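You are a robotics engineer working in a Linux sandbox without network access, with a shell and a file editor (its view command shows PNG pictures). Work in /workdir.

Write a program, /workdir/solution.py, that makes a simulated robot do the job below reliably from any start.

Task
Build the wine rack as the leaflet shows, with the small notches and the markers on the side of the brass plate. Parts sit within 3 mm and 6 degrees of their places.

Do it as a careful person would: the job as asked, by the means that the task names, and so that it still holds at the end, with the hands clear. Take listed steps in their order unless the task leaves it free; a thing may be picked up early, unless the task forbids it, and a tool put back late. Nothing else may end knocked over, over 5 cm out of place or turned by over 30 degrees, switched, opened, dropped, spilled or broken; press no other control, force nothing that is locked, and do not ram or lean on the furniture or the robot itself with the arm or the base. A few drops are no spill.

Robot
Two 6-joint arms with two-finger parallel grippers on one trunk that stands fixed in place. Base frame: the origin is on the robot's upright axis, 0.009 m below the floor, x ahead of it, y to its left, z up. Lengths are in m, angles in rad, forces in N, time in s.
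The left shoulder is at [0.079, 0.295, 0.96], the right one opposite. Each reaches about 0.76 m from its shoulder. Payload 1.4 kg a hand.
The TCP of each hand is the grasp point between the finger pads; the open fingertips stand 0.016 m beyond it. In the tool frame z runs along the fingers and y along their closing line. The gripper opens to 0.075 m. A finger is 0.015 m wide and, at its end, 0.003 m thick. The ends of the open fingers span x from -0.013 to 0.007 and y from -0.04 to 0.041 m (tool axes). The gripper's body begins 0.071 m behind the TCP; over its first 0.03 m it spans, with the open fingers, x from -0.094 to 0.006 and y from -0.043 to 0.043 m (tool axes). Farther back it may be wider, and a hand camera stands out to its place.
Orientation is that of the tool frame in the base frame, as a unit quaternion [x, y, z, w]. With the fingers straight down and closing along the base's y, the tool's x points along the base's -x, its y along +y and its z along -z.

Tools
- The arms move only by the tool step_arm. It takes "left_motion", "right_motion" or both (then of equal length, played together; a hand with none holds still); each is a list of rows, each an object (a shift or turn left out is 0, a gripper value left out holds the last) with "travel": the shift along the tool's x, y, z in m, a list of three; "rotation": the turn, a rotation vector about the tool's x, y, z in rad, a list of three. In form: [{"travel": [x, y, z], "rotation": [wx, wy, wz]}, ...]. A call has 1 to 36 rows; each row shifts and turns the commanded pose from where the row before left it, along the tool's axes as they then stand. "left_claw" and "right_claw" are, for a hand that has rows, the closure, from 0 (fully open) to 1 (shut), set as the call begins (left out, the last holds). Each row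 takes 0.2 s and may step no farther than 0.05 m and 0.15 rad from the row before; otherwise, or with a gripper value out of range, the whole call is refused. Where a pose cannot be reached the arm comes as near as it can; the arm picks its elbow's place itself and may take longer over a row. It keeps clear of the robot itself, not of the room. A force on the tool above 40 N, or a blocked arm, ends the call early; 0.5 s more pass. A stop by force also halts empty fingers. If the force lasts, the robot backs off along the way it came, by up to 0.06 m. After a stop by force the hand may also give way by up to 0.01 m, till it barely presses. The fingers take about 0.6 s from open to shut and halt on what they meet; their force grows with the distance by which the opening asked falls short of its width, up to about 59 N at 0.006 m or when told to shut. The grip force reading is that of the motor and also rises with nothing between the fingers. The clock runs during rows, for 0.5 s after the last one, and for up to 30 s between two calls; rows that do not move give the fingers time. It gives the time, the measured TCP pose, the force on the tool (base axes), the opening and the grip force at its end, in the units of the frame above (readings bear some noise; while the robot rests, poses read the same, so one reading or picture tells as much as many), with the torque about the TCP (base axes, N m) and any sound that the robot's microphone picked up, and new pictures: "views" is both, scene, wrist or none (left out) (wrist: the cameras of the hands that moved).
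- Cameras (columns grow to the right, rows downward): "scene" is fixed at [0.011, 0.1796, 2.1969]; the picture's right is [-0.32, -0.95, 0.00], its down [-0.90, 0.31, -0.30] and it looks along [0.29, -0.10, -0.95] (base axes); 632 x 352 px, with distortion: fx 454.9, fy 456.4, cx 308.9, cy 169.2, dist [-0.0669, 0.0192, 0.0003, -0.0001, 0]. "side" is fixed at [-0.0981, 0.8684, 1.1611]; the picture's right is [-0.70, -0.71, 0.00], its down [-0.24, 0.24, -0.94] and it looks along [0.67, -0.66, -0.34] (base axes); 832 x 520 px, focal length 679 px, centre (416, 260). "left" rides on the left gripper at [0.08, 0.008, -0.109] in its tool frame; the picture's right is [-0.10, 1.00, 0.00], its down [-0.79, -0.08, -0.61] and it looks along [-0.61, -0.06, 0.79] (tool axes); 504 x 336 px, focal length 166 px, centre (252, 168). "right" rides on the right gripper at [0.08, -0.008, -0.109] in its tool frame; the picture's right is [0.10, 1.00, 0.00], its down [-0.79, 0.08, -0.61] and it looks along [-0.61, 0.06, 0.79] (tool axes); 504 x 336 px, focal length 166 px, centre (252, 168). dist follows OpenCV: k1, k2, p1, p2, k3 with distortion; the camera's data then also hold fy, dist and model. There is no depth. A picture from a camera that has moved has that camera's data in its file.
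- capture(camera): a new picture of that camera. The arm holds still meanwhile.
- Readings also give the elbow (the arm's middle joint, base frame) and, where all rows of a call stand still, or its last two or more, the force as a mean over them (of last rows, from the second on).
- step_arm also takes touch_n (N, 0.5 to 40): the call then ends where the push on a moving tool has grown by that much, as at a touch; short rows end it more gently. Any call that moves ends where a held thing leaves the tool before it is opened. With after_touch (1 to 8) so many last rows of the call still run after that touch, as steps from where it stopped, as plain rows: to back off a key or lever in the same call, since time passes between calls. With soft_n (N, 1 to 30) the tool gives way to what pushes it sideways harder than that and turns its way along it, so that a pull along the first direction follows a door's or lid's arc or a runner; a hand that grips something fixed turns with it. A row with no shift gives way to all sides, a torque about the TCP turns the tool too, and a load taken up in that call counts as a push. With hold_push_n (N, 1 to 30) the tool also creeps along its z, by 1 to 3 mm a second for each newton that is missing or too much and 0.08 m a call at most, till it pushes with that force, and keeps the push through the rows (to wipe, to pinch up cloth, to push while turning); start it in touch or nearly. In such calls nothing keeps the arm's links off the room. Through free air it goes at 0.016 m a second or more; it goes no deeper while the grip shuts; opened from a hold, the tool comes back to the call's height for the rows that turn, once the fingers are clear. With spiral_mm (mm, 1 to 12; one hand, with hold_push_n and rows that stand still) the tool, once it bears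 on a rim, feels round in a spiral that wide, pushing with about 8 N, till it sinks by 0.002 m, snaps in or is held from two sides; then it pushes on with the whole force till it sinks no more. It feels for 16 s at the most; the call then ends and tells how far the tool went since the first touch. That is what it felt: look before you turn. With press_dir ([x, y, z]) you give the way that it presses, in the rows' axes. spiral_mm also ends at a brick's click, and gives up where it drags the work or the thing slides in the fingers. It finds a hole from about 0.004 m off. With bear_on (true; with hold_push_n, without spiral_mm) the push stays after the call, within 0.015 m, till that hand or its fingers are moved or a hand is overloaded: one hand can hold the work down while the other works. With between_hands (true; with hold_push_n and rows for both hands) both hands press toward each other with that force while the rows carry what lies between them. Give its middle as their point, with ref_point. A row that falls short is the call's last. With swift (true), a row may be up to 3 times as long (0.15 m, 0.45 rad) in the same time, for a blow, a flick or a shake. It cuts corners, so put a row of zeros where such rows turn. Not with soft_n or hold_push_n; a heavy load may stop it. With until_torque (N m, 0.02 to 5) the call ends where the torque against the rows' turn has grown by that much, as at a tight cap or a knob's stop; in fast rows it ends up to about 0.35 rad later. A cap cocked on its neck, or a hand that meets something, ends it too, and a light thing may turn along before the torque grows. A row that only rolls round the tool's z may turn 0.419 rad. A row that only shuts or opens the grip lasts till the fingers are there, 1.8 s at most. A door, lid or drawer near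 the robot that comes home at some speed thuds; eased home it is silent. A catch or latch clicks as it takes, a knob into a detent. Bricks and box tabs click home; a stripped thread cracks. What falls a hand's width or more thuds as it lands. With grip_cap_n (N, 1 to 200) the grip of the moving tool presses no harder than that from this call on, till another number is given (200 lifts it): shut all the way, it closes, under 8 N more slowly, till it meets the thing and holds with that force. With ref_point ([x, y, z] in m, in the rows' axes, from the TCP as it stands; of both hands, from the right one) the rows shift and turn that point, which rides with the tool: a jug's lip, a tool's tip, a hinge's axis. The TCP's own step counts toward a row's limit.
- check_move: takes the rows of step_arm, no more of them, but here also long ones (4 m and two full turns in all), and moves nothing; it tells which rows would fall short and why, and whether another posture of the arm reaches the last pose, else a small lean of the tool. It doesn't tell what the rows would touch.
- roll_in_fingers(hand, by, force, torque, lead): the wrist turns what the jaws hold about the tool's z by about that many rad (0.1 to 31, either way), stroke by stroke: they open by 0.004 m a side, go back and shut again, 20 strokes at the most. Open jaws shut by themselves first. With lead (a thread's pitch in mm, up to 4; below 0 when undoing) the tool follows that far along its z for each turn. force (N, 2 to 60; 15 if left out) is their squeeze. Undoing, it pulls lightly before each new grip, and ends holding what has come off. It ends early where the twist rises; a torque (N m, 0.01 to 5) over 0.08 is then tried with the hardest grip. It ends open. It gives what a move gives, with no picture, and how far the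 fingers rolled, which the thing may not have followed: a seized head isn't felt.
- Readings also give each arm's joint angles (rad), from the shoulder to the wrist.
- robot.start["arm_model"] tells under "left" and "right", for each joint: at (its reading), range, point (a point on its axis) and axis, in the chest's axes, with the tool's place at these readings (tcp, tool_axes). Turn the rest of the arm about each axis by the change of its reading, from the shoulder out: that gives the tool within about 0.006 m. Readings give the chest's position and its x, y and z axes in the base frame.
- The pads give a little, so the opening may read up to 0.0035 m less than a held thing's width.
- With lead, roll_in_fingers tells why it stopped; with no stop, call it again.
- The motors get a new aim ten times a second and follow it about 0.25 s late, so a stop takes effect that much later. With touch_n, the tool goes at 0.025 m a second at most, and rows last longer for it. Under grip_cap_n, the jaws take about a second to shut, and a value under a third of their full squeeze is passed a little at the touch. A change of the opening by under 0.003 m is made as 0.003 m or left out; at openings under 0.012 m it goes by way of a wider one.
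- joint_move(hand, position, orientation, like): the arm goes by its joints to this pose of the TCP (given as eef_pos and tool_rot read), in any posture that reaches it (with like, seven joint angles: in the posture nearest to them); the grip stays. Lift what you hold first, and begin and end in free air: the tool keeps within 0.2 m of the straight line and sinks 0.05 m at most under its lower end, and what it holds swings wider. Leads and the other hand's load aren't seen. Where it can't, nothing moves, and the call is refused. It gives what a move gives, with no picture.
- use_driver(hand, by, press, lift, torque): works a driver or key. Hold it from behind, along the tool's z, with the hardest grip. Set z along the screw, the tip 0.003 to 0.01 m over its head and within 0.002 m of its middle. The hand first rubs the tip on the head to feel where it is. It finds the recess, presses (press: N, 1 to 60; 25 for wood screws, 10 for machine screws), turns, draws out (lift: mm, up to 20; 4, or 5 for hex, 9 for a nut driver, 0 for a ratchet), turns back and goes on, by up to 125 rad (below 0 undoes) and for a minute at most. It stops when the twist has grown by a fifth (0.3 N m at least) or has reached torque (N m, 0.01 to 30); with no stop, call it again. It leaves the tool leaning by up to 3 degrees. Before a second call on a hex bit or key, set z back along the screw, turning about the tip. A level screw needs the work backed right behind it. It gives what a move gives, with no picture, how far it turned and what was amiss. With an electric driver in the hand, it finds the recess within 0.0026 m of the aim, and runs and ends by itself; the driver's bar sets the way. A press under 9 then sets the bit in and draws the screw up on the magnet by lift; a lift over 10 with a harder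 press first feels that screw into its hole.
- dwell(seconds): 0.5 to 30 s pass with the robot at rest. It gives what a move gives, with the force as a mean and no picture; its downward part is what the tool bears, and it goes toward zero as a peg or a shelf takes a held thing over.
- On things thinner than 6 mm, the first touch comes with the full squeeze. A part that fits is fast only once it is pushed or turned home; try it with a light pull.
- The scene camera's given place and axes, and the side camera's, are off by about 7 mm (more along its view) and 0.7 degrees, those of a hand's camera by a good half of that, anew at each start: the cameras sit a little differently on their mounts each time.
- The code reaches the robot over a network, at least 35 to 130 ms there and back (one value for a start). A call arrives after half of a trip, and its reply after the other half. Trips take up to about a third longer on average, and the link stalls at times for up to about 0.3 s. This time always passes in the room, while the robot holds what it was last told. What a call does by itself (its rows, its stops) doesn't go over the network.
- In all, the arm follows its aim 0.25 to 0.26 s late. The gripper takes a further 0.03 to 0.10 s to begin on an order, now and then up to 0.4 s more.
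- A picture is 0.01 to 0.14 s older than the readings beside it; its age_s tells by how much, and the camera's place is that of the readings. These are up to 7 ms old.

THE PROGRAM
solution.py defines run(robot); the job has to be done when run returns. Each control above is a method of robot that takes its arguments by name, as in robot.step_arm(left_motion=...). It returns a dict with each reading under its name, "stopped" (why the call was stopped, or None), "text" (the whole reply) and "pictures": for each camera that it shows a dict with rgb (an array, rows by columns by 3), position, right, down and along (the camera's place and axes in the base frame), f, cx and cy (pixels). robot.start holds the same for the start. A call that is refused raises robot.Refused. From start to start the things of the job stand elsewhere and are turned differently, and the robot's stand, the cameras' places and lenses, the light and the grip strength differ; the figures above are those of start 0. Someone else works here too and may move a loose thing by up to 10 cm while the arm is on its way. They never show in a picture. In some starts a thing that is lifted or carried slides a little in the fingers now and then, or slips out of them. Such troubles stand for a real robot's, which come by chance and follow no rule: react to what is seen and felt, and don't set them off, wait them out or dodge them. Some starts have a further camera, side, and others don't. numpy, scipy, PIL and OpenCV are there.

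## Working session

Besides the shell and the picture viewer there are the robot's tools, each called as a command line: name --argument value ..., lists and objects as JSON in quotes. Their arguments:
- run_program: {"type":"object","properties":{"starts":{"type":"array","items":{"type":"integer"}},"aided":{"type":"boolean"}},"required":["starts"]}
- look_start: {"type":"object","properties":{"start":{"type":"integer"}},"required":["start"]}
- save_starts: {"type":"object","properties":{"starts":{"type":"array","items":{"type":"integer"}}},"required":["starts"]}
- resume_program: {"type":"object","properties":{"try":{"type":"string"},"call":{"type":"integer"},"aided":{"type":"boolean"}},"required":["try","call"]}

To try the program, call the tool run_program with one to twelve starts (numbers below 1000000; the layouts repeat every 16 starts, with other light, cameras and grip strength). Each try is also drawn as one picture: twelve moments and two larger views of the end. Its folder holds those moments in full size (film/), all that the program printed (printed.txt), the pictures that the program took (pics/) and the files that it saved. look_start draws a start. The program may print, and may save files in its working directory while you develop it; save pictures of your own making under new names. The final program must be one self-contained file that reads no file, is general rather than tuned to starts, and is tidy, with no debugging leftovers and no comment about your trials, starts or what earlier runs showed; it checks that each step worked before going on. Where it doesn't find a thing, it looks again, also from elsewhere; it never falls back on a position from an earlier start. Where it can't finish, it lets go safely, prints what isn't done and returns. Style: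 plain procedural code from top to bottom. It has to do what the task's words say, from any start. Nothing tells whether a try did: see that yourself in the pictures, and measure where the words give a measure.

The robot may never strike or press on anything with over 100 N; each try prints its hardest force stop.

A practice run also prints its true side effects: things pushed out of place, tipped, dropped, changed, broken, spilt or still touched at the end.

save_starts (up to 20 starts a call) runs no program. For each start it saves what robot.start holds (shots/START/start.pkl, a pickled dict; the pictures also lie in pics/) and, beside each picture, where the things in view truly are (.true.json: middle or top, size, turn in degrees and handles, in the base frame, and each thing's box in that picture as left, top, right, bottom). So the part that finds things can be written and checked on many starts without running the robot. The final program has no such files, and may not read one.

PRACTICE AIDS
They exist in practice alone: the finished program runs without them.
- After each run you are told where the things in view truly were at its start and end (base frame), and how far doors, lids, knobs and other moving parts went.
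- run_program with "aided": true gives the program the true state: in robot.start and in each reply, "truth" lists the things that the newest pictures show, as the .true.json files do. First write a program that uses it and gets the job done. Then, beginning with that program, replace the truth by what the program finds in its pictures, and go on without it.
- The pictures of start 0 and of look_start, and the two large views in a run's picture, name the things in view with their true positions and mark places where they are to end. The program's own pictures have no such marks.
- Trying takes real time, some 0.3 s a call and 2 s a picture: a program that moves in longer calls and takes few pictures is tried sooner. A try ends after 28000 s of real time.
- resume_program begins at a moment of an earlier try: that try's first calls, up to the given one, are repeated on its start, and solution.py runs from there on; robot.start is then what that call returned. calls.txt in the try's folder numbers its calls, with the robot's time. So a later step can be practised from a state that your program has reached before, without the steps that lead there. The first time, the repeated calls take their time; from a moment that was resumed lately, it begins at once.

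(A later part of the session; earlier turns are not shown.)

run_program --starts '[103,104,105,106,107,108,109,110,111,112,113,114]'

```text
start 103: the program ran to its end; ended at 2143 s after 964 calls; force stops 0; side effects: none; picture: runs/031_start103/film.png
truly, at the start (base frame, m): wine rack base middle [0.603, 0.077, 0.749], turned -84.0 degrees; bottle rail middle [0.677, 0.309, 0.758], turned 2.0 degrees; neck rail middle [0.608, -0.098, 0.758], turned -4.0 degrees; red wine marker middle [0.402, 0.096, 0.745], turned -156.0 degrees; rack post middle [0.423, 0.164, 0.767], turned 149.0 degrees; rack post middle [0.432, 0.033, 0.767], turned -35.0 degrees; rack post middle [0.491, 0.28, 0.767], turned -63.0 degrees; rack post middle [0.676, 0.427, 0.767], turned 31.0 degrees; bottle rail middle [0.518, 0.354, 0.758], turned 0.0 degrees; neck rail middle [0.564, -0.184, 0.758], turned -8.0 degrees; green wine marker middle [0.357, 0.257, 0.745], turned 22.0 degrees; rack post middle [0.4, -0.154, 0.767], turned -67.0 degrees; rack post middle [0.404, -0.066, 0.767], turned -4.0 degrees; rack post middle [0.458, 0.096, 0.767], turned 116.0 degrees; rack post middle [0.414, -0.369, 0.767], turned 4.0 degrees; bottle rail middle [0.546, 0.606, 0.758], turned 173.0 degrees
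truly, at the end (base frame, m): wine rack base middle [0.45, 0.075, 0.749], turned -77.0 degrees; bottle rail middle [0.527, 0.092, 0.976], turned -77.0 degrees; neck rail middle [0.371, 0.057, 0.976], turned 103.0 degrees; red wine marker middle [0.372, 0.057, 0.781], turned 103.0 degrees; rack post middle [0.347, 0.162, 0.829], turned 119.0 degrees; rack post middle [0.551, -0.013, 0.927], turned -122.0 degrees; rack post middle [0.503, 0.198, 0.829], turned -78.0 degrees; rack post middle [0.347, 0.162, 0.927], turned 24.0 degrees; bottle rail middle [0.528, 0.093, 0.78], turned -77.0 degrees; neck rail middle [0.371, 0.057, 0.878], turned 103.0 degrees; green wine marker middle [0.371, 0.058, 0.879], turned -77.0 degrees; rack post middle [0.396, -0.049, 0.927], turned -20.0 degrees; rack post middle [0.396, -0.048, 0.829], turned 3.0 degrees; rack post middle [0.503, 0.198, 0.927], turned 167.0 degrees; rack post middle [0.552, -0.013, 0.829], turned 2.0 degrees; bottle rail middle [0.527, 0.092, 0.878], turned 103.0 degrees
The top bar slipped out of the fingers.
The rack is built.

start 104: the program ran to its end; ended at 1928 s after 908 calls; force stops 0; side effects: none; picture: runs/031_start104/film.png
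truly, at the start (base frame, m): wine rack base middle [0.452, -0.089, 0.756], turned -95.0 degrees; bottle rail middle [0.443, 0.083, 0.765], turned -9.0 degrees; neck rail middle [0.445, -0.28, 0.765], turned -8.0 degrees; red wine marker middle [0.279, 0.022, 0.752], turned -22.0 degrees; rack post middle [0.357, 0.364, 0.774], turned -149.0 degrees; rack post middle [0.395, 0.41, 0.774], turned 123.0 degrees; rack post middle [0.242, 0.266, 0.774], turned 21.0 degrees; rack post middle [0.313, 0.309, 0.774], turned -70.0 degrees; bottle rail middle [0.496, 0.14, 0.765], turned -17.0 degrees; neck rail middle [0.372, -0.352, 0.765], turned -1.0 degrees; green wine marker middle [0.27, -0.045, 0.752], turned 35.0 degrees; rack post middle [0.284, -0.218, 0.774], turned -97.0 degrees; rack post middle [0.209, -0.26, 0.774], turned -79.0 degrees; rack post middle [0.233, -0.179, 0.774], turned -109.0 degrees; rack post middle [0.234, -0.57, 0.774], turned -24.0 degrees; bottle rail middle [0.462, 0.206, 0.765], turned -9.0 degrees
truly, at the end (base frame, m): wine rack base middle [0.358, -0.024, 0.756], turned -64.0 degrees; bottle rail middle [0.43, 0.011, 0.787], turned -64.0 degrees; neck rail middle [0.286, -0.059, 0.885], turned 116.0 degrees; red wine marker middle [0.285, -0.059, 0.788], turned -64.0 degrees; rack post middle [0.238, 0.038, 0.836], turned -178.0 degrees; rack post middle [0.382, 0.108, 0.836], turned 13.0 degrees; rack post middle [0.238, 0.038, 0.934], turned 126.0 degrees; rack post middle [0.382, 0.108, 0.934], turned -51.0 degrees; bottle rail middle [0.429, 0.011, 0.885], turned -64.0 degrees; neck rail middle [0.286, -0.059, 0.787], turned 116.0 degrees; green wine marker middle [0.285, -0.058, 0.886], turned 116.0 degrees; rack post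 middle [0.333, -0.156, 0.836], turned -100.0 degrees; rack post middle [0.333, -0.156, 0.934], turned -159.0 degrees; rack post middle [0.477, -0.086, 0.934], turned -142.0 degrees; rack post middle [0.477, -0.086, 0.836], turned 32.0 degrees; bottle rail middle [0.429, 0.011, 0.983], turned -64.0 degrees
The rack is built.

start 105: the program ran to its end; ended at 1975 s after 892 calls; force stops 0; side effects: none; picture: runs/031_start105/film.png
truly, at the start (base frame, m): wine rack base middle [0.456, 0.001, 0.75], turned -101.0 degrees; bottle rail middle [0.492, 0.187, 0.759], turned -12.0 degrees; neck rail middle [0.473, -0.203, 0.759], turned -2.0 degrees; red wine marker middle [0.25, 0.076, 0.746], turned -112.0 degrees; rack post middle [0.269, 0.224, 0.768], turned -59.0 degrees; rack post middle [0.306, 0.176, 0.768], turned -110.0 degrees; rack post middle [0.292, -0.033, 0.768], turned 53.0 degrees; rack post middle [0.364, 0.428, 0.768], turned 13.0 degrees; bottle rail middle [0.539, 0.268, 0.759], turned -19.0 degrees; neck rail middle [0.353, -0.261, 0.759], turned 169.0 degrees; green wine marker middle [0.234, -0.059, 0.746], turned 79.0 degrees; rack post middle [0.318, -0.43, 0.768], turned 168.0 degrees; rack post middle [0.316, 0.031, 0.768], turned 105.0 degrees; rack post middle [0.237, -0.004, 0.768], turned 103.0 degrees; rack post middle [0.22, -0.309, 0.768], turned -121.0 degrees; bottle rail middle [0.312, 0.448, 0.759], turned 83.0 degrees
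truly, at the end (base frame, m): wine rack base middle [0.41, 0.059, 0.75], turned -77.0 degrees; bottle rail middle [0.488, 0.077, 0.879], turned -78.0 degrees; neck rail middle [0.332, 0.041, 0.781], turned 103.0 degrees; red wine marker middle [0.332, 0.042, 0.782], turned -77.0 degrees; rack post middle [0.308, 0.147, 0.83], turned 126.0 degrees; rack post middle [0.464, 0.182, 0.83], turned -69.0 degrees; rack post middle [0.464, 0.182, 0.928], turned 168.0 degrees; rack post middle [0.511, -0.029, 0.928], turned -3.0 degrees; bottle rail middle [0.488, 0.077, 0.781], turned -77.0 degrees; neck rail middle [0.332, 0.042, 0.879], turned -77.0 degrees; green wine marker middle [0.332, 0.042, 0.88], turned 102.0 degrees; rack post middle [0.511, -0.029, 0.83], turned -70.0 degrees; rack post middle [0.355, -0.064, 0.83], turned 93.0 degrees; rack post middle [0.308, 0.148, 0.928], turned -113.0 degrees; rack post middle [0.355, -0.063, 0.928], turned -37.0 degrees; bottle rail middle [0.488, 0.077, 0.977], turned -78.0 degrees
The rack is built.

start 106: the program ran to its end; ended at 2477 s after 1097 calls; force stops 1, the hardest at 40 N; side effects: none; picture: runs/031_start106/film.png
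truly, at the start (base frame, m): wine rack base middle [0.536, 0.069, 0.753], turned -2.0 degrees; bottle rail middle [0.487, 0.305, 0.762], turned -6.0 degrees; neck rail middle [0.548, -0.071, 0.762], turned -1.0 degrees; red wine marker middle [0.339, 0.067, 0.75], turned -119.0 degrees; rack post middle [0.332, 0.194, 0.771], turned -29.0 degrees; rack post middle [0.58, 0.218, 0.771], turned 112.0 degrees; rack post middle [0.409, 0.239, 0.771], turned 38.0 degrees; rack post middle [0.748, 0.481, 0.771], turned -148.0 degrees; bottle rail middle [0.511, 0.381, 0.762], turned -4.0 degrees; neck rail middle [0.536, -0.122, 0.762], turned -3.0 degrees; green wine marker middle [0.523, 0.228, 0.75], turned -118.0 degrees; rack post middle [0.431, -0.169, 0.771], turned 148.0 degrees; rack post middle [0.35, -0.093, 0.771], turned 0.0 degrees; rack post middle [0.34, -0.23, 0.771], turned 50.0 degrees; rack post middle [0.303, -0.126, 0.771], turned -70.0 degrees; bottle rail middle [0.529, 0.43, 0.762], turned -1.0 degrees
truly, at the end (base frame, m): wine rack base middle [0.444, -0.008, 0.753], turned 26.0 degrees; bottle rail middle [0.408, 0.064, 0.784], turned 26.0 degrees; neck rail middle [0.479, -0.079, 0.882], turned 26.0 degrees; red wine marker middle [0.478, -0.079, 0.786], turned -154.0 degrees; rack post middle [0.576, -0.031, 0.833], turned -60.0 degrees; rack post middle [0.576, -0.031, 0.931], turned 95.0 degrees; rack post middle [0.505, 0.112, 0.833], turned -14.0 degrees; rack post middle [0.311, 0.017, 0.931], turned -161.0 degrees; bottle rail middle [0.408, 0.065, 0.882], turned 26.0 degrees; neck rail middle [0.479, -0.079, 0.784], turned 26.0 degrees; green wine marker middle [0.479, -0.079, 0.884], turned -154.0 degrees; rack post middle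 [0.382, -0.127, 0.931], turned 74.0 degrees; rack post middle [0.382, -0.127, 0.833], turned -101.0 degrees; rack post middle [0.311, 0.016, 0.833], turned -146.0 degrees; rack post middle [0.505, 0.112, 0.931], turned -90.0 degrees; bottle rail middle [0.408, 0.065, 0.98], turned 26.0 degrees
The rack is built.

start 107: the program ran to its end; ended at 2460 s after 1037 calls; force stops 0; side effects: none; picture: runs/031_start107/film.png
truly, at the start (base frame, m): wine rack base middle [0.558, 0.018, 0.761], turned -105.0 degrees; bottle rail middle [0.571, 0.2, 0.77], turned 173.0 degrees; neck rail middle [0.443, -0.145, 0.77], turned -11.0 degrees; red wine marker middle [0.418, 0.28, 0.758], turned 109.0 degrees; rack post middle [0.482, 0.427, 0.779], turned 136.0 degrees; rack post middle [0.409, 0.203, 0.779], turned -111.0 degrees; rack post middle [0.564, 0.465, 0.779], turned 155.0 degrees; rack post middle [0.714, 0.447, 0.779], turned 26.0 degrees; bottle rail middle [0.606, 0.272, 0.77], turned -15.0 degrees; neck rail middle [0.488, -0.213, 0.77], turned -8.0 degrees; green wine marker middle [0.373, 0.055, 0.758], turned 166.0 degrees; rack post middle [0.3, -0.251, 0.779], turned -103.0 degrees; rack post middle [0.361, -0.085, 0.779], turned -102.0 degrees; rack post middle [0.432, -0.307, 0.779], turned 9.0 degrees; rack post middle [0.365, -0.013, 0.779], turned 43.0 degrees; bottle rail middle [0.665, 0.323, 0.77], turned -6.0 degrees
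truly, at the end (base frame, m): wine rack base middle [0.455, -0.023, 0.761], turned -68.0 degrees; bottle rail middle [0.529, 0.007, 0.792], turned 112.0 degrees; neck rail middle [0.38, -0.053, 0.988], turned -68.0 degrees; red wine marker middle [0.38, -0.053, 0.794], turned 112.0 degrees; rack post middle [0.34, 0.047, 0.841], turned 20.0 degrees; rack post middle [0.488, 0.107, 0.841], turned -151.0 degrees; rack post middle [0.488, 0.107, 0.939], turned 95.0 degrees; rack post middle [0.34, 0.047, 0.939], turned 17.0 degrees; bottle rail middle [0.529, 0.007, 0.988], turned -68.0 degrees; neck rail middle [0.381, -0.053, 0.89], turned 112.0 degrees; green wine marker middle [0.381, -0.053, 0.892], turned -68.0 degrees; rack post middle [0.421, -0.153, 0.841], turned 149.0 degrees; rack post middle [0.569, -0.093, 0.939], turned -118.0 degrees; rack post middle [0.569, -0.093, 0.841], turned 7.0 degrees; rack post middle [0.421, -0.153, 0.939], turned -45.0 degrees; bottle rail middle [0.529, 0.007, 0.89], turned -68.0 degrees
The bottle rail has toppled over.
The rack is built.

start 108: the program ran to its end; ended at 2300 s after 1084 calls; force stops 1, the hardest at 40 N; side effects: none; picture: runs/031_start108/film.png
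truly, at the start (base frame, m): wine rack base middle [0.451, 0.079, 0.753], turned -95.0 degrees; bottle rail middle [0.506, 0.258, 0.762], turned -15.0 degrees; neck rail middle [0.437, -0.105, 0.762], turned -4.0 degrees; red wine marker middle [0.261, 0.27, 0.749], turned -138.0 degrees; rack post middle [0.306, 0.384, 0.771], turned 42.0 degrees; rack post middle [0.305, -0.003, 0.771], turned -132.0 degrees; rack post middle [0.474, 0.548, 0.771], turned 97.0 degrees; rack post middle [0.611, 0.561, 0.771], turned 85.0 degrees; bottle rail middle [0.463, 0.362, 0.762], turned -5.0 degrees; neck rail middle [0.415, -0.153, 0.762], turned -6.0 degrees; green wine marker middle [0.298, 0.156, 0.749], turned -136.0 degrees; rack post middle [0.243, 0.153, 0.771], turned -172.0 degrees; rack post middle [0.357, 0.27, 0.771], turned 1.0 degrees; rack post middle [0.237, -0.126, 0.771], turned -89.0 degrees; rack post middle [0.252, -0.29, 0.771], turned 25.0 degrees; bottle rail middle [0.477, 0.409, 0.762], turned -6.0 degrees
truly, at the end (base frame, m): wine rack base middle [0.322, 0.071, 0.753], turned -86.0 degrees; bottle rail middle [0.401, 0.078, 0.784], turned -86.0 degrees; neck rail middle [0.241, 0.066, 0.98], turned 95.0 degrees; red wine marker middle [0.241, 0.066, 0.785], turned 94.0 degrees; rack post middle [0.393, 0.186, 0.931], turned 48.0 degrees; rack post middle [0.409, -0.03, 0.833], turned 59.0 degrees; rack post middle [0.41, -0.03, 0.931], turned 23.0 degrees; rack post middle [0.233, 0.173, 0.931], turned 13.0 degrees; bottle rail middle [0.401, 0.078, 0.882], turned -86.0 degrees; neck rail middle [0.241, 0.066, 0.882], turned 94.0 degrees; green wine marker middle [0.241, 0.068, 0.883], turned 94.0 degrees; rack post middle [0.233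, 0.173, 0.833], turned -178.0 degrees; rack post middle [0.393, 0.185, 0.833], turned -58.0 degrees; rack post middle [0.25, -0.042, 0.931], turned -94.0 degrees; rack post middle [0.25, -0.042, 0.833], turned -70.0 degrees; bottle rail middle [0.401, 0.078, 0.98], turned -85.0 degrees
The rack is built.

start 109: the program ran to its end; ended at 2319 s after 1077 calls; force stops 0; side effects: none; picture: runs/031_start109/film.png
truly, at the start (base frame, m): wine rack base middle [0.495, 0.008, 0.762], turned -4.0 degrees; bottle rail middle [0.552, 0.155, 0.771], turned -12.0 degrees; neck rail middle [0.58, -0.511, 0.771], turned -172.0 degrees; red wine marker middle [0.335, -0.202, 0.758], turned 129.0 degrees; rack post middle [0.367, 0.331, 0.78], turned 110.0 degrees; rack post middle [0.432, 0.419, 0.78], turned -98.0 degrees; rack post middle [0.311, 0.072, 0.78], turned -109.0 degrees; rack post middle [0.333, 0.137, 0.78], turned 117.0 degrees; bottle rail middle [0.646, 0.414, 0.771], turned -29.0 degrees; neck rail middle [0.495, -0.217, 0.771], turned 18.0 degrees; green wine marker middle [0.292, -0.074, 0.758], turned -79.0 degrees; rack post middle [0.306, 0.001, 0.78], turned 24.0 degrees; rack post middle [0.274, -0.145, 0.78], turned 124.0 degrees; rack post middle [0.272, -0.23, 0.78], turned 107.0 degrees; rack post middle [0.334, -0.123, 0.78], turned -86.0 degrees; bottle rail middle [0.538, 0.242, 0.771], turned -8.0 degrees
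truly, at the end (base frame, m): wine rack base middle [0.403, -0.096, 0.762], turned -30.0 degrees; bottle rail middle [0.443, -0.026, 0.891], turned -30.0 degrees; neck rail middle [0.362, -0.165, 0.989], turned 150.0 degrees; red wine marker middle [0.362, -0.165, 0.794], turned 150.0 degrees; rack post middle [0.35, 0.028, 0.842], turned -150.0 degrees; rack post middle [0.269, -0.11, 0.842], turned 146.0 degrees; rack post middle [0.35, 0.028, 0.94], turned -110.0 degrees; rack post middle [0.536, -0.081, 0.94], turned 105.0 degrees; bottle rail middle [0.443, -0.026, 0.989], turned -30.0 degrees; neck rail middle [0.362, -0.165, 0.793], turned -30.0 degrees; green wine marker middle [0.363, -0.165, 0.892], turned 150.0 degrees; rack post middle [0.269, -0.11, 0.94], turned 32.0 degrees; rack post middle [0.536, -0.081, 0.842], turned 74.0 degrees; rack post middle [0.456, -0.219, 0.842], turned 20.0 degrees; rack post middle [0.456, -0.219, 0.94], turned -35.0 degrees; bottle rail middle [0.443, -0.027, 0.793], turned -30.0 degrees
The rack is built.

start 110: the program ran to its end; ended at 2577 s after 1176 calls; force stops 0; side effects: none; picture: runs/031_start110/film.png
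truly, at the start (base frame, m): wine rack base middle [0.554, 0.073, 0.768], turned -89.0 degrees; bottle rail middle [0.545, 0.249, 0.777], turned -8.0 degrees; neck rail middle [0.543, -0.123, 0.777], turned 164.0 degrees; red wine marker middle [0.313, 0.089, 0.764], turned 80.0 degrees; rack post middle [0.453, 0.427, 0.786], turned 129.0 degrees; rack post middle [0.393, 0.372, 0.786], turned -25.0 degrees; rack post middle [0.372, 0.427, 0.786], turned -10.0 degrees; rack post middle [0.403, 0.166, 0.786], turned -36.0 degrees; bottle rail middle [0.631, 0.333, 0.777], turned 4.0 degrees; neck rail middle [0.528, -0.196, 0.777], turned -6.0 degrees; green wine marker middle [0.306, -0.066, 0.764], turned -146.0 degrees; rack post middle [0.357, -0.12, 0.786], turned 21.0 degrees; rack post middle [0.25, -0.3, 0.786], turned -79.0 degrees; rack post middle [0.306, 0.007, 0.786], turned 162.0 degrees; rack post middle [0.269, -0.258, 0.786], turned 89.0 degrees; bottle rail middle [0.473, 0.48, 0.777], turned -9.0 degrees
truly, at the end (base frame, m): wine rack base middle [0.422, 0.017, 0.768], turned -52.0 degrees; bottle rail middle [0.485, 0.066, 0.799], turned -52.0 degrees; neck rail middle [0.358, -0.032, 0.995], turned 128.0 degrees; red wine marker middle [0.359, -0.032, 0.8], turned 128.0 degrees; rack post middle [0.419, 0.152, 0.946], turned 20.0 degrees; rack post middle [0.292, 0.054, 0.848], turned -69.0 degrees; rack post middle [0.551, -0.019, 0.946], turned -121.0 degrees; rack post middle [0.419, 0.152, 0.848], turned -155.0 degrees; bottle rail middle [0.485, 0.066, 0.897], turned -52.0 degrees; neck rail middle [0.359, -0.032, 0.897], turned 128.0 degrees; green wine marker middle [0.358, -0.032, 0.898], turned 128.0 degrees; rack post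 middle [0.292, 0.054, 0.946], turned 57.0 degrees; rack post middle [0.425, -0.117, 0.946], turned 152.0 degrees; rack post middle [0.551, -0.019, 0.848], turned 149.0 degrees; rack post middle [0.425, -0.117, 0.848], turned 129.0 degrees; bottle rail middle [0.485, 0.066, 0.995], turned -52.0 degrees
The neck rail slipped out of the fingers.
The neck rail slipped out of the fingers.
The rack is built.

start 111: the program ran to its end; ended at 1979 s after 905 calls; force stops 0; side effects: none; picture: runs/031_start111/film.png
truly, at the start (base frame, m): wine rack base middle [0.484, 0.152, 0.748], turned -83.0 degrees; bottle rail middle [0.419, 0.344, 0.757], turned 4.0 degrees; neck rail middle [0.44, -0.044, 0.757], turned -5.0 degrees; red wine marker middle [0.297, 0.208, 0.745], turned 110.0 degrees; rack post middle [0.227, 0.142, 0.766], turned 94.0 degrees; rack post middle [0.247, 0.473, 0.766], turned -77.0 degrees; rack post middle [0.374, 0.608, 0.766], turned -44.0 degrees; rack post middle [0.315, 0.392, 0.766], turned 172.0 degrees; bottle rail middle [0.478, 0.391, 0.757], turned 1.0 degrees; neck rail middle [0.445, -0.117, 0.757], turned 6.0 degrees; green wine marker middle [0.243, 0.399, 0.745], turned -16.0 degrees; rack post middle [0.28, 0.278, 0.766], turned -41.0 degrees; rack post middle [0.279, 0.011, 0.766], turned 157.0 degrees; rack post middle [0.354, -0.296, 0.766], turned -137.0 degrees; rack post middle [0.299, -0.3, 0.766], turned 57.0 degrees; bottle rail middle [0.422, 0.442, 0.757], turned -1.0 degrees
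truly, at the end (base frame, m): wine rack base middle [0.328, 0.074, 0.748], turned -81.0 degrees; bottle rail middle [0.406, 0.086, 0.975], turned -81.0 degrees; neck rail middle [0.248, 0.062, 0.779], turned 99.0 degrees; red wine marker middle [0.248, 0.063, 0.781], turned 99.0 degrees; rack post middle [0.39, 0.193, 0.828], turned 96.0 degrees; rack post middle [0.232, 0.169, 0.828], turned -175.0 degrees; rack post middle [0.264, -0.045, 0.926], turned -149.0 degrees; rack post middle [0.39, 0.193, 0.926], turned 63.0 degrees; bottle rail middle [0.406, 0.086, 0.877], turned -81.0 degrees; neck rail middle [0.248, 0.062, 0.877], turned 99.0 degrees; green wine marker middle [0.248, 0.063, 0.879], turned 99.0 degrees; rack post middle [0.231, 0.169, 0.926], turned 34.0 degrees; rack post middle [0.423, -0.021, 0.926], turned 109.0 degrees; rack post middle [0.423, -0.021, 0.828], turned -108.0 degrees; rack post middle [0.265, -0.045, 0.828], turned -15.0 degrees; bottle rail middle [0.407, 0.086, 0.779], turned -81.0 degrees
The bottle rail slipped out of the fingers.
The rack is built.

start 112: the program ran to its end; ended at 2078 s after 949 calls; force stops 0; side effects: none; picture: runs/031_start112/film.png
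truly, at the start (base frame, m): wine rack base middle [0.563, 0.139, 0.75], turned -81.0 degrees; bottle rail middle [0.493, 0.308, 0.759], turned 9.0 degrees; neck rail middle [0.577, -0.042, 0.759], turned 6.0 degrees; red wine marker middle [0.33, 0.141, 0.746], turned -107.0 degrees; rack post middle [0.374, 0.216, 0.768], turned -124.0 degrees; rack post middle [0.275, 0.529, 0.768], turned 115.0 degrees; rack post middle [0.344, 0.552, 0.768], turned -137.0 degrees; rack post middle [0.301, 0.462, 0.768], turned 34.0 degrees; bottle rail middle [0.443, 0.347, 0.759], turned 10.0 degrees; neck rail middle [0.584, -0.105, 0.759], turned 4.0 degrees; green wine marker middle [0.401, 0.146, 0.746], turned -153.0 degrees; rack post middle [0.375, -0.069, 0.768], turned -14.0 degrees; rack post middle [0.521, -0.278, 0.768], turned -45.0 degrees; rack post middle [0.382, -0.213, 0.768], turned 139.0 degrees; rack post middle [0.692, -0.238, 0.768], turned -66.0 degrees; bottle rail middle [0.462, 0.429, 0.759], turned 24.0 degrees
truly, at the end (base frame, m): wine rack base middle [0.421, 0.022, 0.75], turned -76.0 degrees; bottle rail middle [0.498, 0.042, 0.879], turned -76.0 degrees; neck rail middle [0.343, 0.002, 0.977], turned 104.0 degrees; red wine marker middle [0.343, 0.003, 0.782], turned -76.0 degrees; rack post middle [0.471, 0.147, 0.928], turned -66.0 degrees; rack post middle [0.316, 0.107, 0.83], turned 14.0 degrees; rack post middle [0.472, 0.147, 0.83], turned 173.0 degrees; rack post middle [0.37, -0.102, 0.928], turned 23.0 degrees; bottle rail middle [0.498, 0.042, 0.977], turned -76.0 degrees; neck rail middle [0.343, 0.003, 0.781], turned -76.0 degrees; green wine marker middle [0.343, 0.003, 0.88], turned 104.0 degrees; rack post middle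 [0.316, 0.107, 0.928], turned -6.0 degrees; rack post middle [0.37, -0.102, 0.83], turned -74.0 degrees; rack post middle [0.525, -0.063, 0.83], turned 112.0 degrees; rack post middle [0.524, -0.063, 0.928], turned -45.0 degrees; bottle rail middle [0.498, 0.042, 0.781], turned -76.0 degrees
The rack is built.

start 113: the program ran to its end; ended at 1980 s after 922 calls; force stops 0; side effects: none; picture: runs/031_start113/film.png
truly, at the start (base frame, m): wine rack base middle [0.582, 0.066, 0.757], turned -76.0 degrees; bottle rail middle [0.471, 0.229, 0.766], turned -166.0 degrees; neck rail middle [0.582, -0.142, 0.766], turned 5.0 degrees; red wine marker middle [0.397, -0.179, 0.753], turned 97.0 degrees; rack post middle [0.256, 0.404, 0.775], turned 91.0 degrees; rack post middle [0.322, 0.427, 0.775], turned 180.0 degrees; rack post middle [0.445, 0.01, 0.775], turned -123.0 degrees; rack post middle [0.4, -0.037, 0.775], turned 161.0 degrees; bottle rail middle [0.51, 0.3, 0.766], turned 3.0 degrees; neck rail middle [0.584, -0.22, 0.766], turned 10.0 degrees; green wine marker middle [0.34, -0.038, 0.753], turned 44.0 degrees; rack post middle [0.443, -0.086, 0.775], turned 60.0 degrees; rack post middle [0.418, -0.393, 0.775], turned 137.0 degrees; rack post middle [0.519, -0.362, 0.775], turned 175.0 degrees; rack post middle [0.38, -0.245, 0.775], turned 37.0 degrees; bottle rail middle [0.493, 0.359, 0.766], turned 9.0 degrees
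truly, at the end (base frame, m): wine rack base middle [0.414, 0.02, 0.757], turned -80.0 degrees; bottle rail middle [0.492, 0.035, 0.788], turned 100.0 degrees; neck rail middle [0.335, 0.006, 0.788], turned 100.0 degrees; red wine marker middle [0.335, 0.007, 0.789], turned 100.0 degrees; rack post middle [0.315, 0.112, 0.837], turned -96.0 degrees; rack post middle [0.473, 0.141, 0.837], turned 106.0 degrees; rack post middle [0.472, 0.141, 0.935], turned -48.0 degrees; rack post middle [0.354, -0.101, 0.837], turned 169.0 degrees; bottle rail middle [0.492, 0.035, 0.886], turned -80.0 degrees; neck rail middle [0.335, 0.006, 0.886], turned 100.0 degrees; green wine marker middle [0.335, 0.008, 0.887], turned 100.0 degrees; rack post middle [0.355, -0.1, 0.935], turned 134.0 degrees; rack post middle [0.512, -0.072, 0.935], turned -152.0 degrees; rack post middle [0.315, 0.112, 0.935], turned -123.0 degrees; rack post middle [0.512, -0.072, 0.837], turned 11.0 degrees; bottle rail middle [0.492, 0.035, 0.984], turned -80.0 degrees
The rack is built.

start 114: the program ran to its end; ended at 2555 s after 1094 calls; force stops 0; side effects: none; picture: runs/031_start114/film.png
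truly, at the start (base frame, m): wine rack base middle [0.583, 0.103, 0.765], turned -89.0 degrees; bottle rail middle [0.585, 0.306, 0.774], turned -2.0 degrees; neck rail middle [0.667, -0.116, 0.774], turned -2.0 degrees; red wine marker middle [0.378, 0.177, 0.762], turned 90.0 degrees; rack post middle [0.399, 0.097, 0.783], turned -96.0 degrees; rack post middle [0.448, 0.555, 0.783], turned -73.0 degrees; rack post middle [0.367, 0.46, 0.783], turned 20.0 degrees; rack post middle [0.44, 0.166, 0.783], turned -175.0 degrees; bottle rail middle [0.47, 0.364, 0.774], turned 3.0 degrees; neck rail middle [0.594, -0.17, 0.774], turned -1.0 degrees; green wine marker middle [0.417, 0.283, 0.762], turned 72.0 degrees; rack post middle [0.432, -0.073, 0.783], turned 123.0 degrees; rack post middle [0.663, -0.393, 0.783], turned 56.0 degrees; rack post middle [0.378, -0.36, 0.783], turned 173.0 degrees; rack post middle [0.428, -0.144, 0.783], turned -109.0 degrees; bottle rail middle [0.616, 0.421, 0.774], turned 4.0 degrees
truly, at the end (base frame, m): wine rack base middle [0.45, 0.043, 0.765], turned -70.0 degrees; bottle rail middle [0.526, 0.071, 0.796], turned -70.0 degrees; neck rail middle [0.375, 0.017, 0.992], turned -70.0 degrees; red wine marker middle [0.375, 0.016, 0.798], turned 110.0 degrees; rack post middle [0.488, 0.173, 0.943], turned 24.0 degrees; rack post middle [0.562, -0.03, 0.943], turned -136.0 degrees; rack post middle [0.489, 0.173, 0.845], turned 5.0 degrees; rack post middle [0.338, 0.118, 0.845], turned 46.0 degrees; bottle rail middle [0.525, 0.071, 0.894], turned -70.0 degrees; neck rail middle [0.375, 0.016, 0.894], turned 110.0 degrees; green wine marker middle [0.375, 0.016, 0.896], turned -70.0 degrees; rack post middle [0.412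, -0.085, 0.845], turned 39.0 degrees; rack post middle [0.338, 0.118, 0.943], turned 78.0 degrees; rack post middle [0.562, -0.03, 0.845], turned -165.0 degrees; rack post middle [0.412, -0.085, 0.943], turned -157.0 degrees; bottle rail middle [0.525, 0.071, 0.992], turned -70.0 degrees
The rack is built.
```

```bash
cd /workdir && cmp solution.py final_v4.py && echo same && python3 endm.py 031 && ls -la v/end.png && wc -l solution.py && cat endm.py
```

```text
same
-rw-r--r-- 1 agent agent 2008826 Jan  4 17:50 v/end.png
2135 solution.py
import sys,glob,cv2,numpy as np
T=[]
for d in sorted(glob.glob(f'runs/{sys.argv[1]}*'),key=lambda s:int(s.split('start')[1])):
    f=sorted(glob.glob(d+'/film/*'));f=[x for x in f if x.endswith(('png','jpg'))][-1]
    im=cv2.imread(f);h,w=im.shape[:2]
    c=cv2.resize(im[int(.15*h):int(.8*h),int(.3*w):int(.66*w)],(400,400),interpolation=cv2.INTER_CUBIC)
    cv2.putText(c,d.split('start')[1],(5,25),0,.8,(0,255,255),2);T.append(c)
while len(T)%4:T.append(0*T[0])
cv2.imwrite('v/end.png',np.vstack([np.hstack(T[i:i+4]) for i in range(0,len(T),4)]))
```

View /workdir/v/end.png

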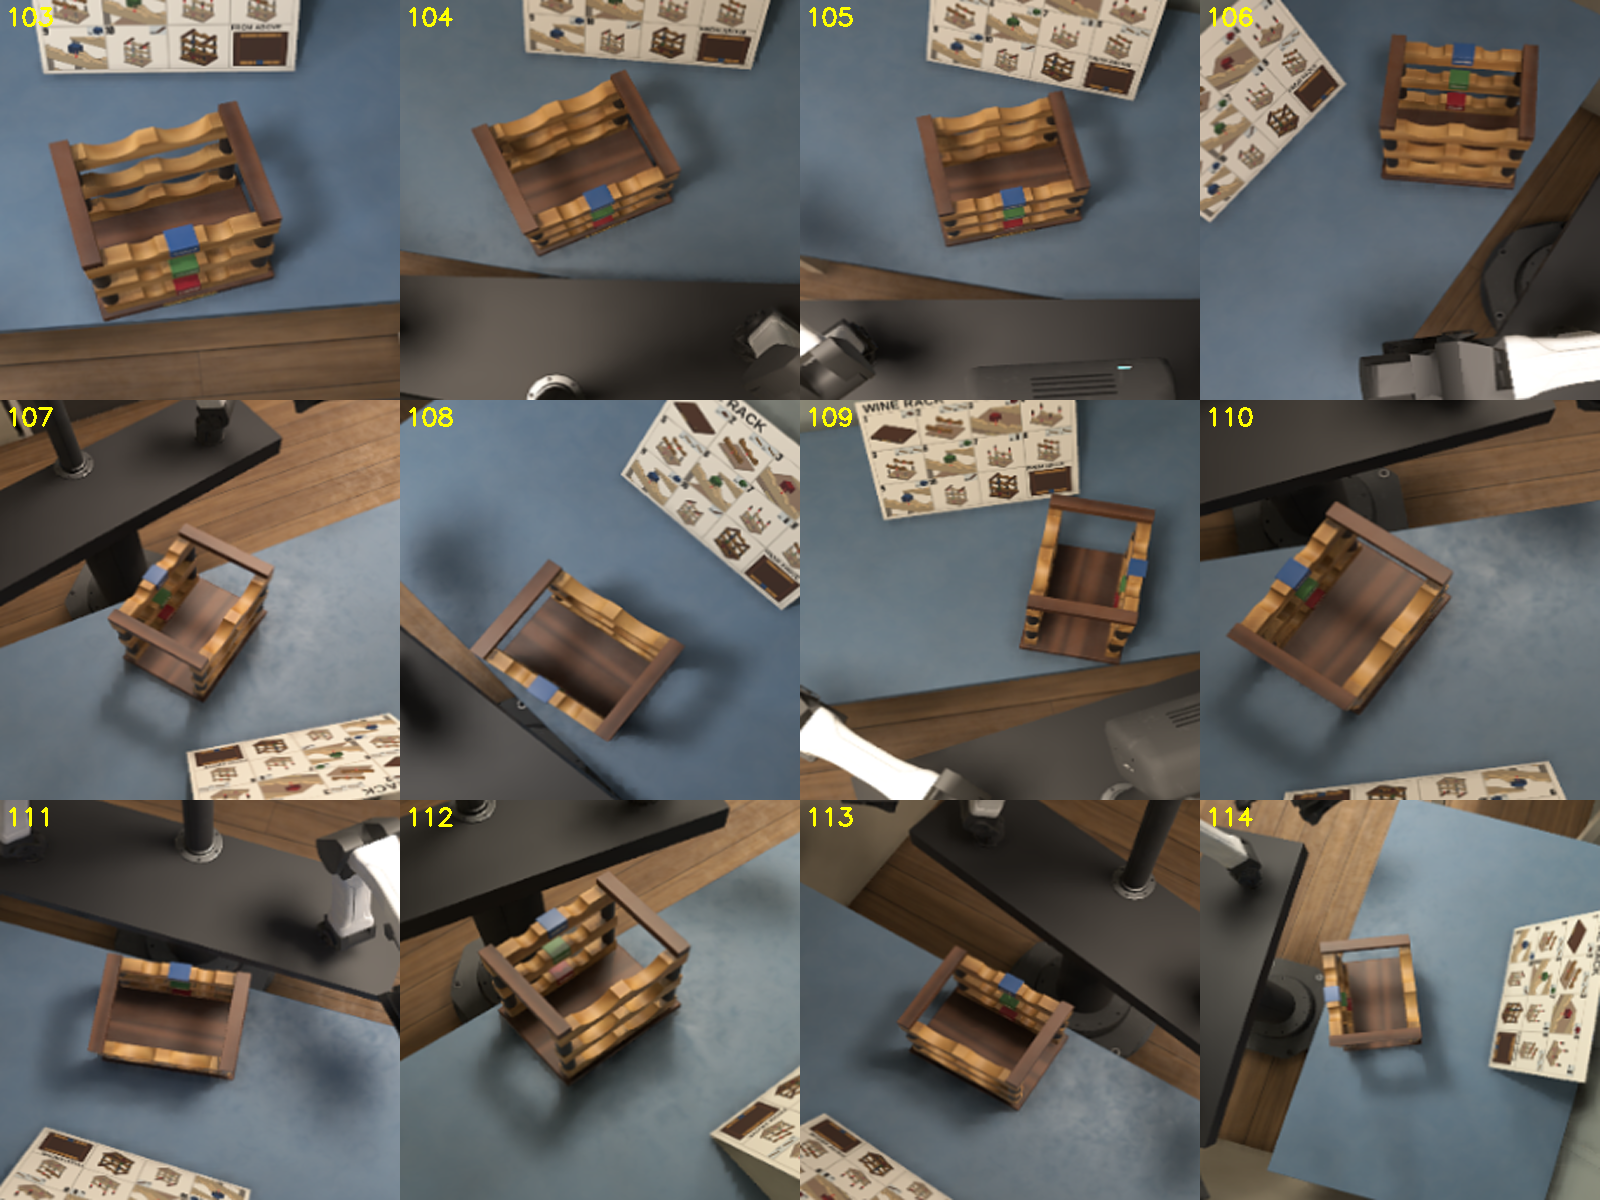

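```bash
cd /workdir && for d in runs/031*; do echo "== $d"; ls $d | tr '\n' ' '; echo; tail -n 8 $d/printed.txt; done; grep -n -i -E "open\(|pickle|imwrite|truth|start [0-9]|debug" solution.py | head
```

```text
== runs/031_start103
calls.txt film film.png pics printed.txt solution.py 
The top bar slipped out of the fingers.
The rack is built.
== runs/031_start104
calls.txt film film.png pics printed.txt solution.py 
The rack is built.
== runs/031_start105
calls.txt film film.png pics printed.txt solution.py 
The rack is built.
== runs/031_start106
calls.txt film film.png pics printed.txt solution.py 
The rack is built.
== runs/031_start107
calls.txt film film.png pics printed.txt solution.py 
The bottle rail has toppled over.
The rack is built.
== runs/031_start108
calls.txt film film.png pics printed.txt solution.py 
The rack is built.
== runs/031_start109
calls.txt film film.png pics printed.txt solution.py 
The rack is built.
== runs/031_start110
calls.txt film film.png pics printed.txt solution.py 
The neck rail slipped out of the fingers.
The neck rail slipped out of the fingers.
The rack is built.
== runs/031_start111
calls.txt film film.png pics printed.txt solution.py 
The bottle rail slipped out of the fingers.
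The rack is built.
== runs/031_start112
calls.txt film film.png pics printed.txt solution.py 
The rack is built.
== runs/031_start113
calls.txt film film.png pics printed.txt solution.py 
The rack is built.
== runs/031_start114
calls.txt film film.png pics printed.txt solution.py 
The rack is built.
```

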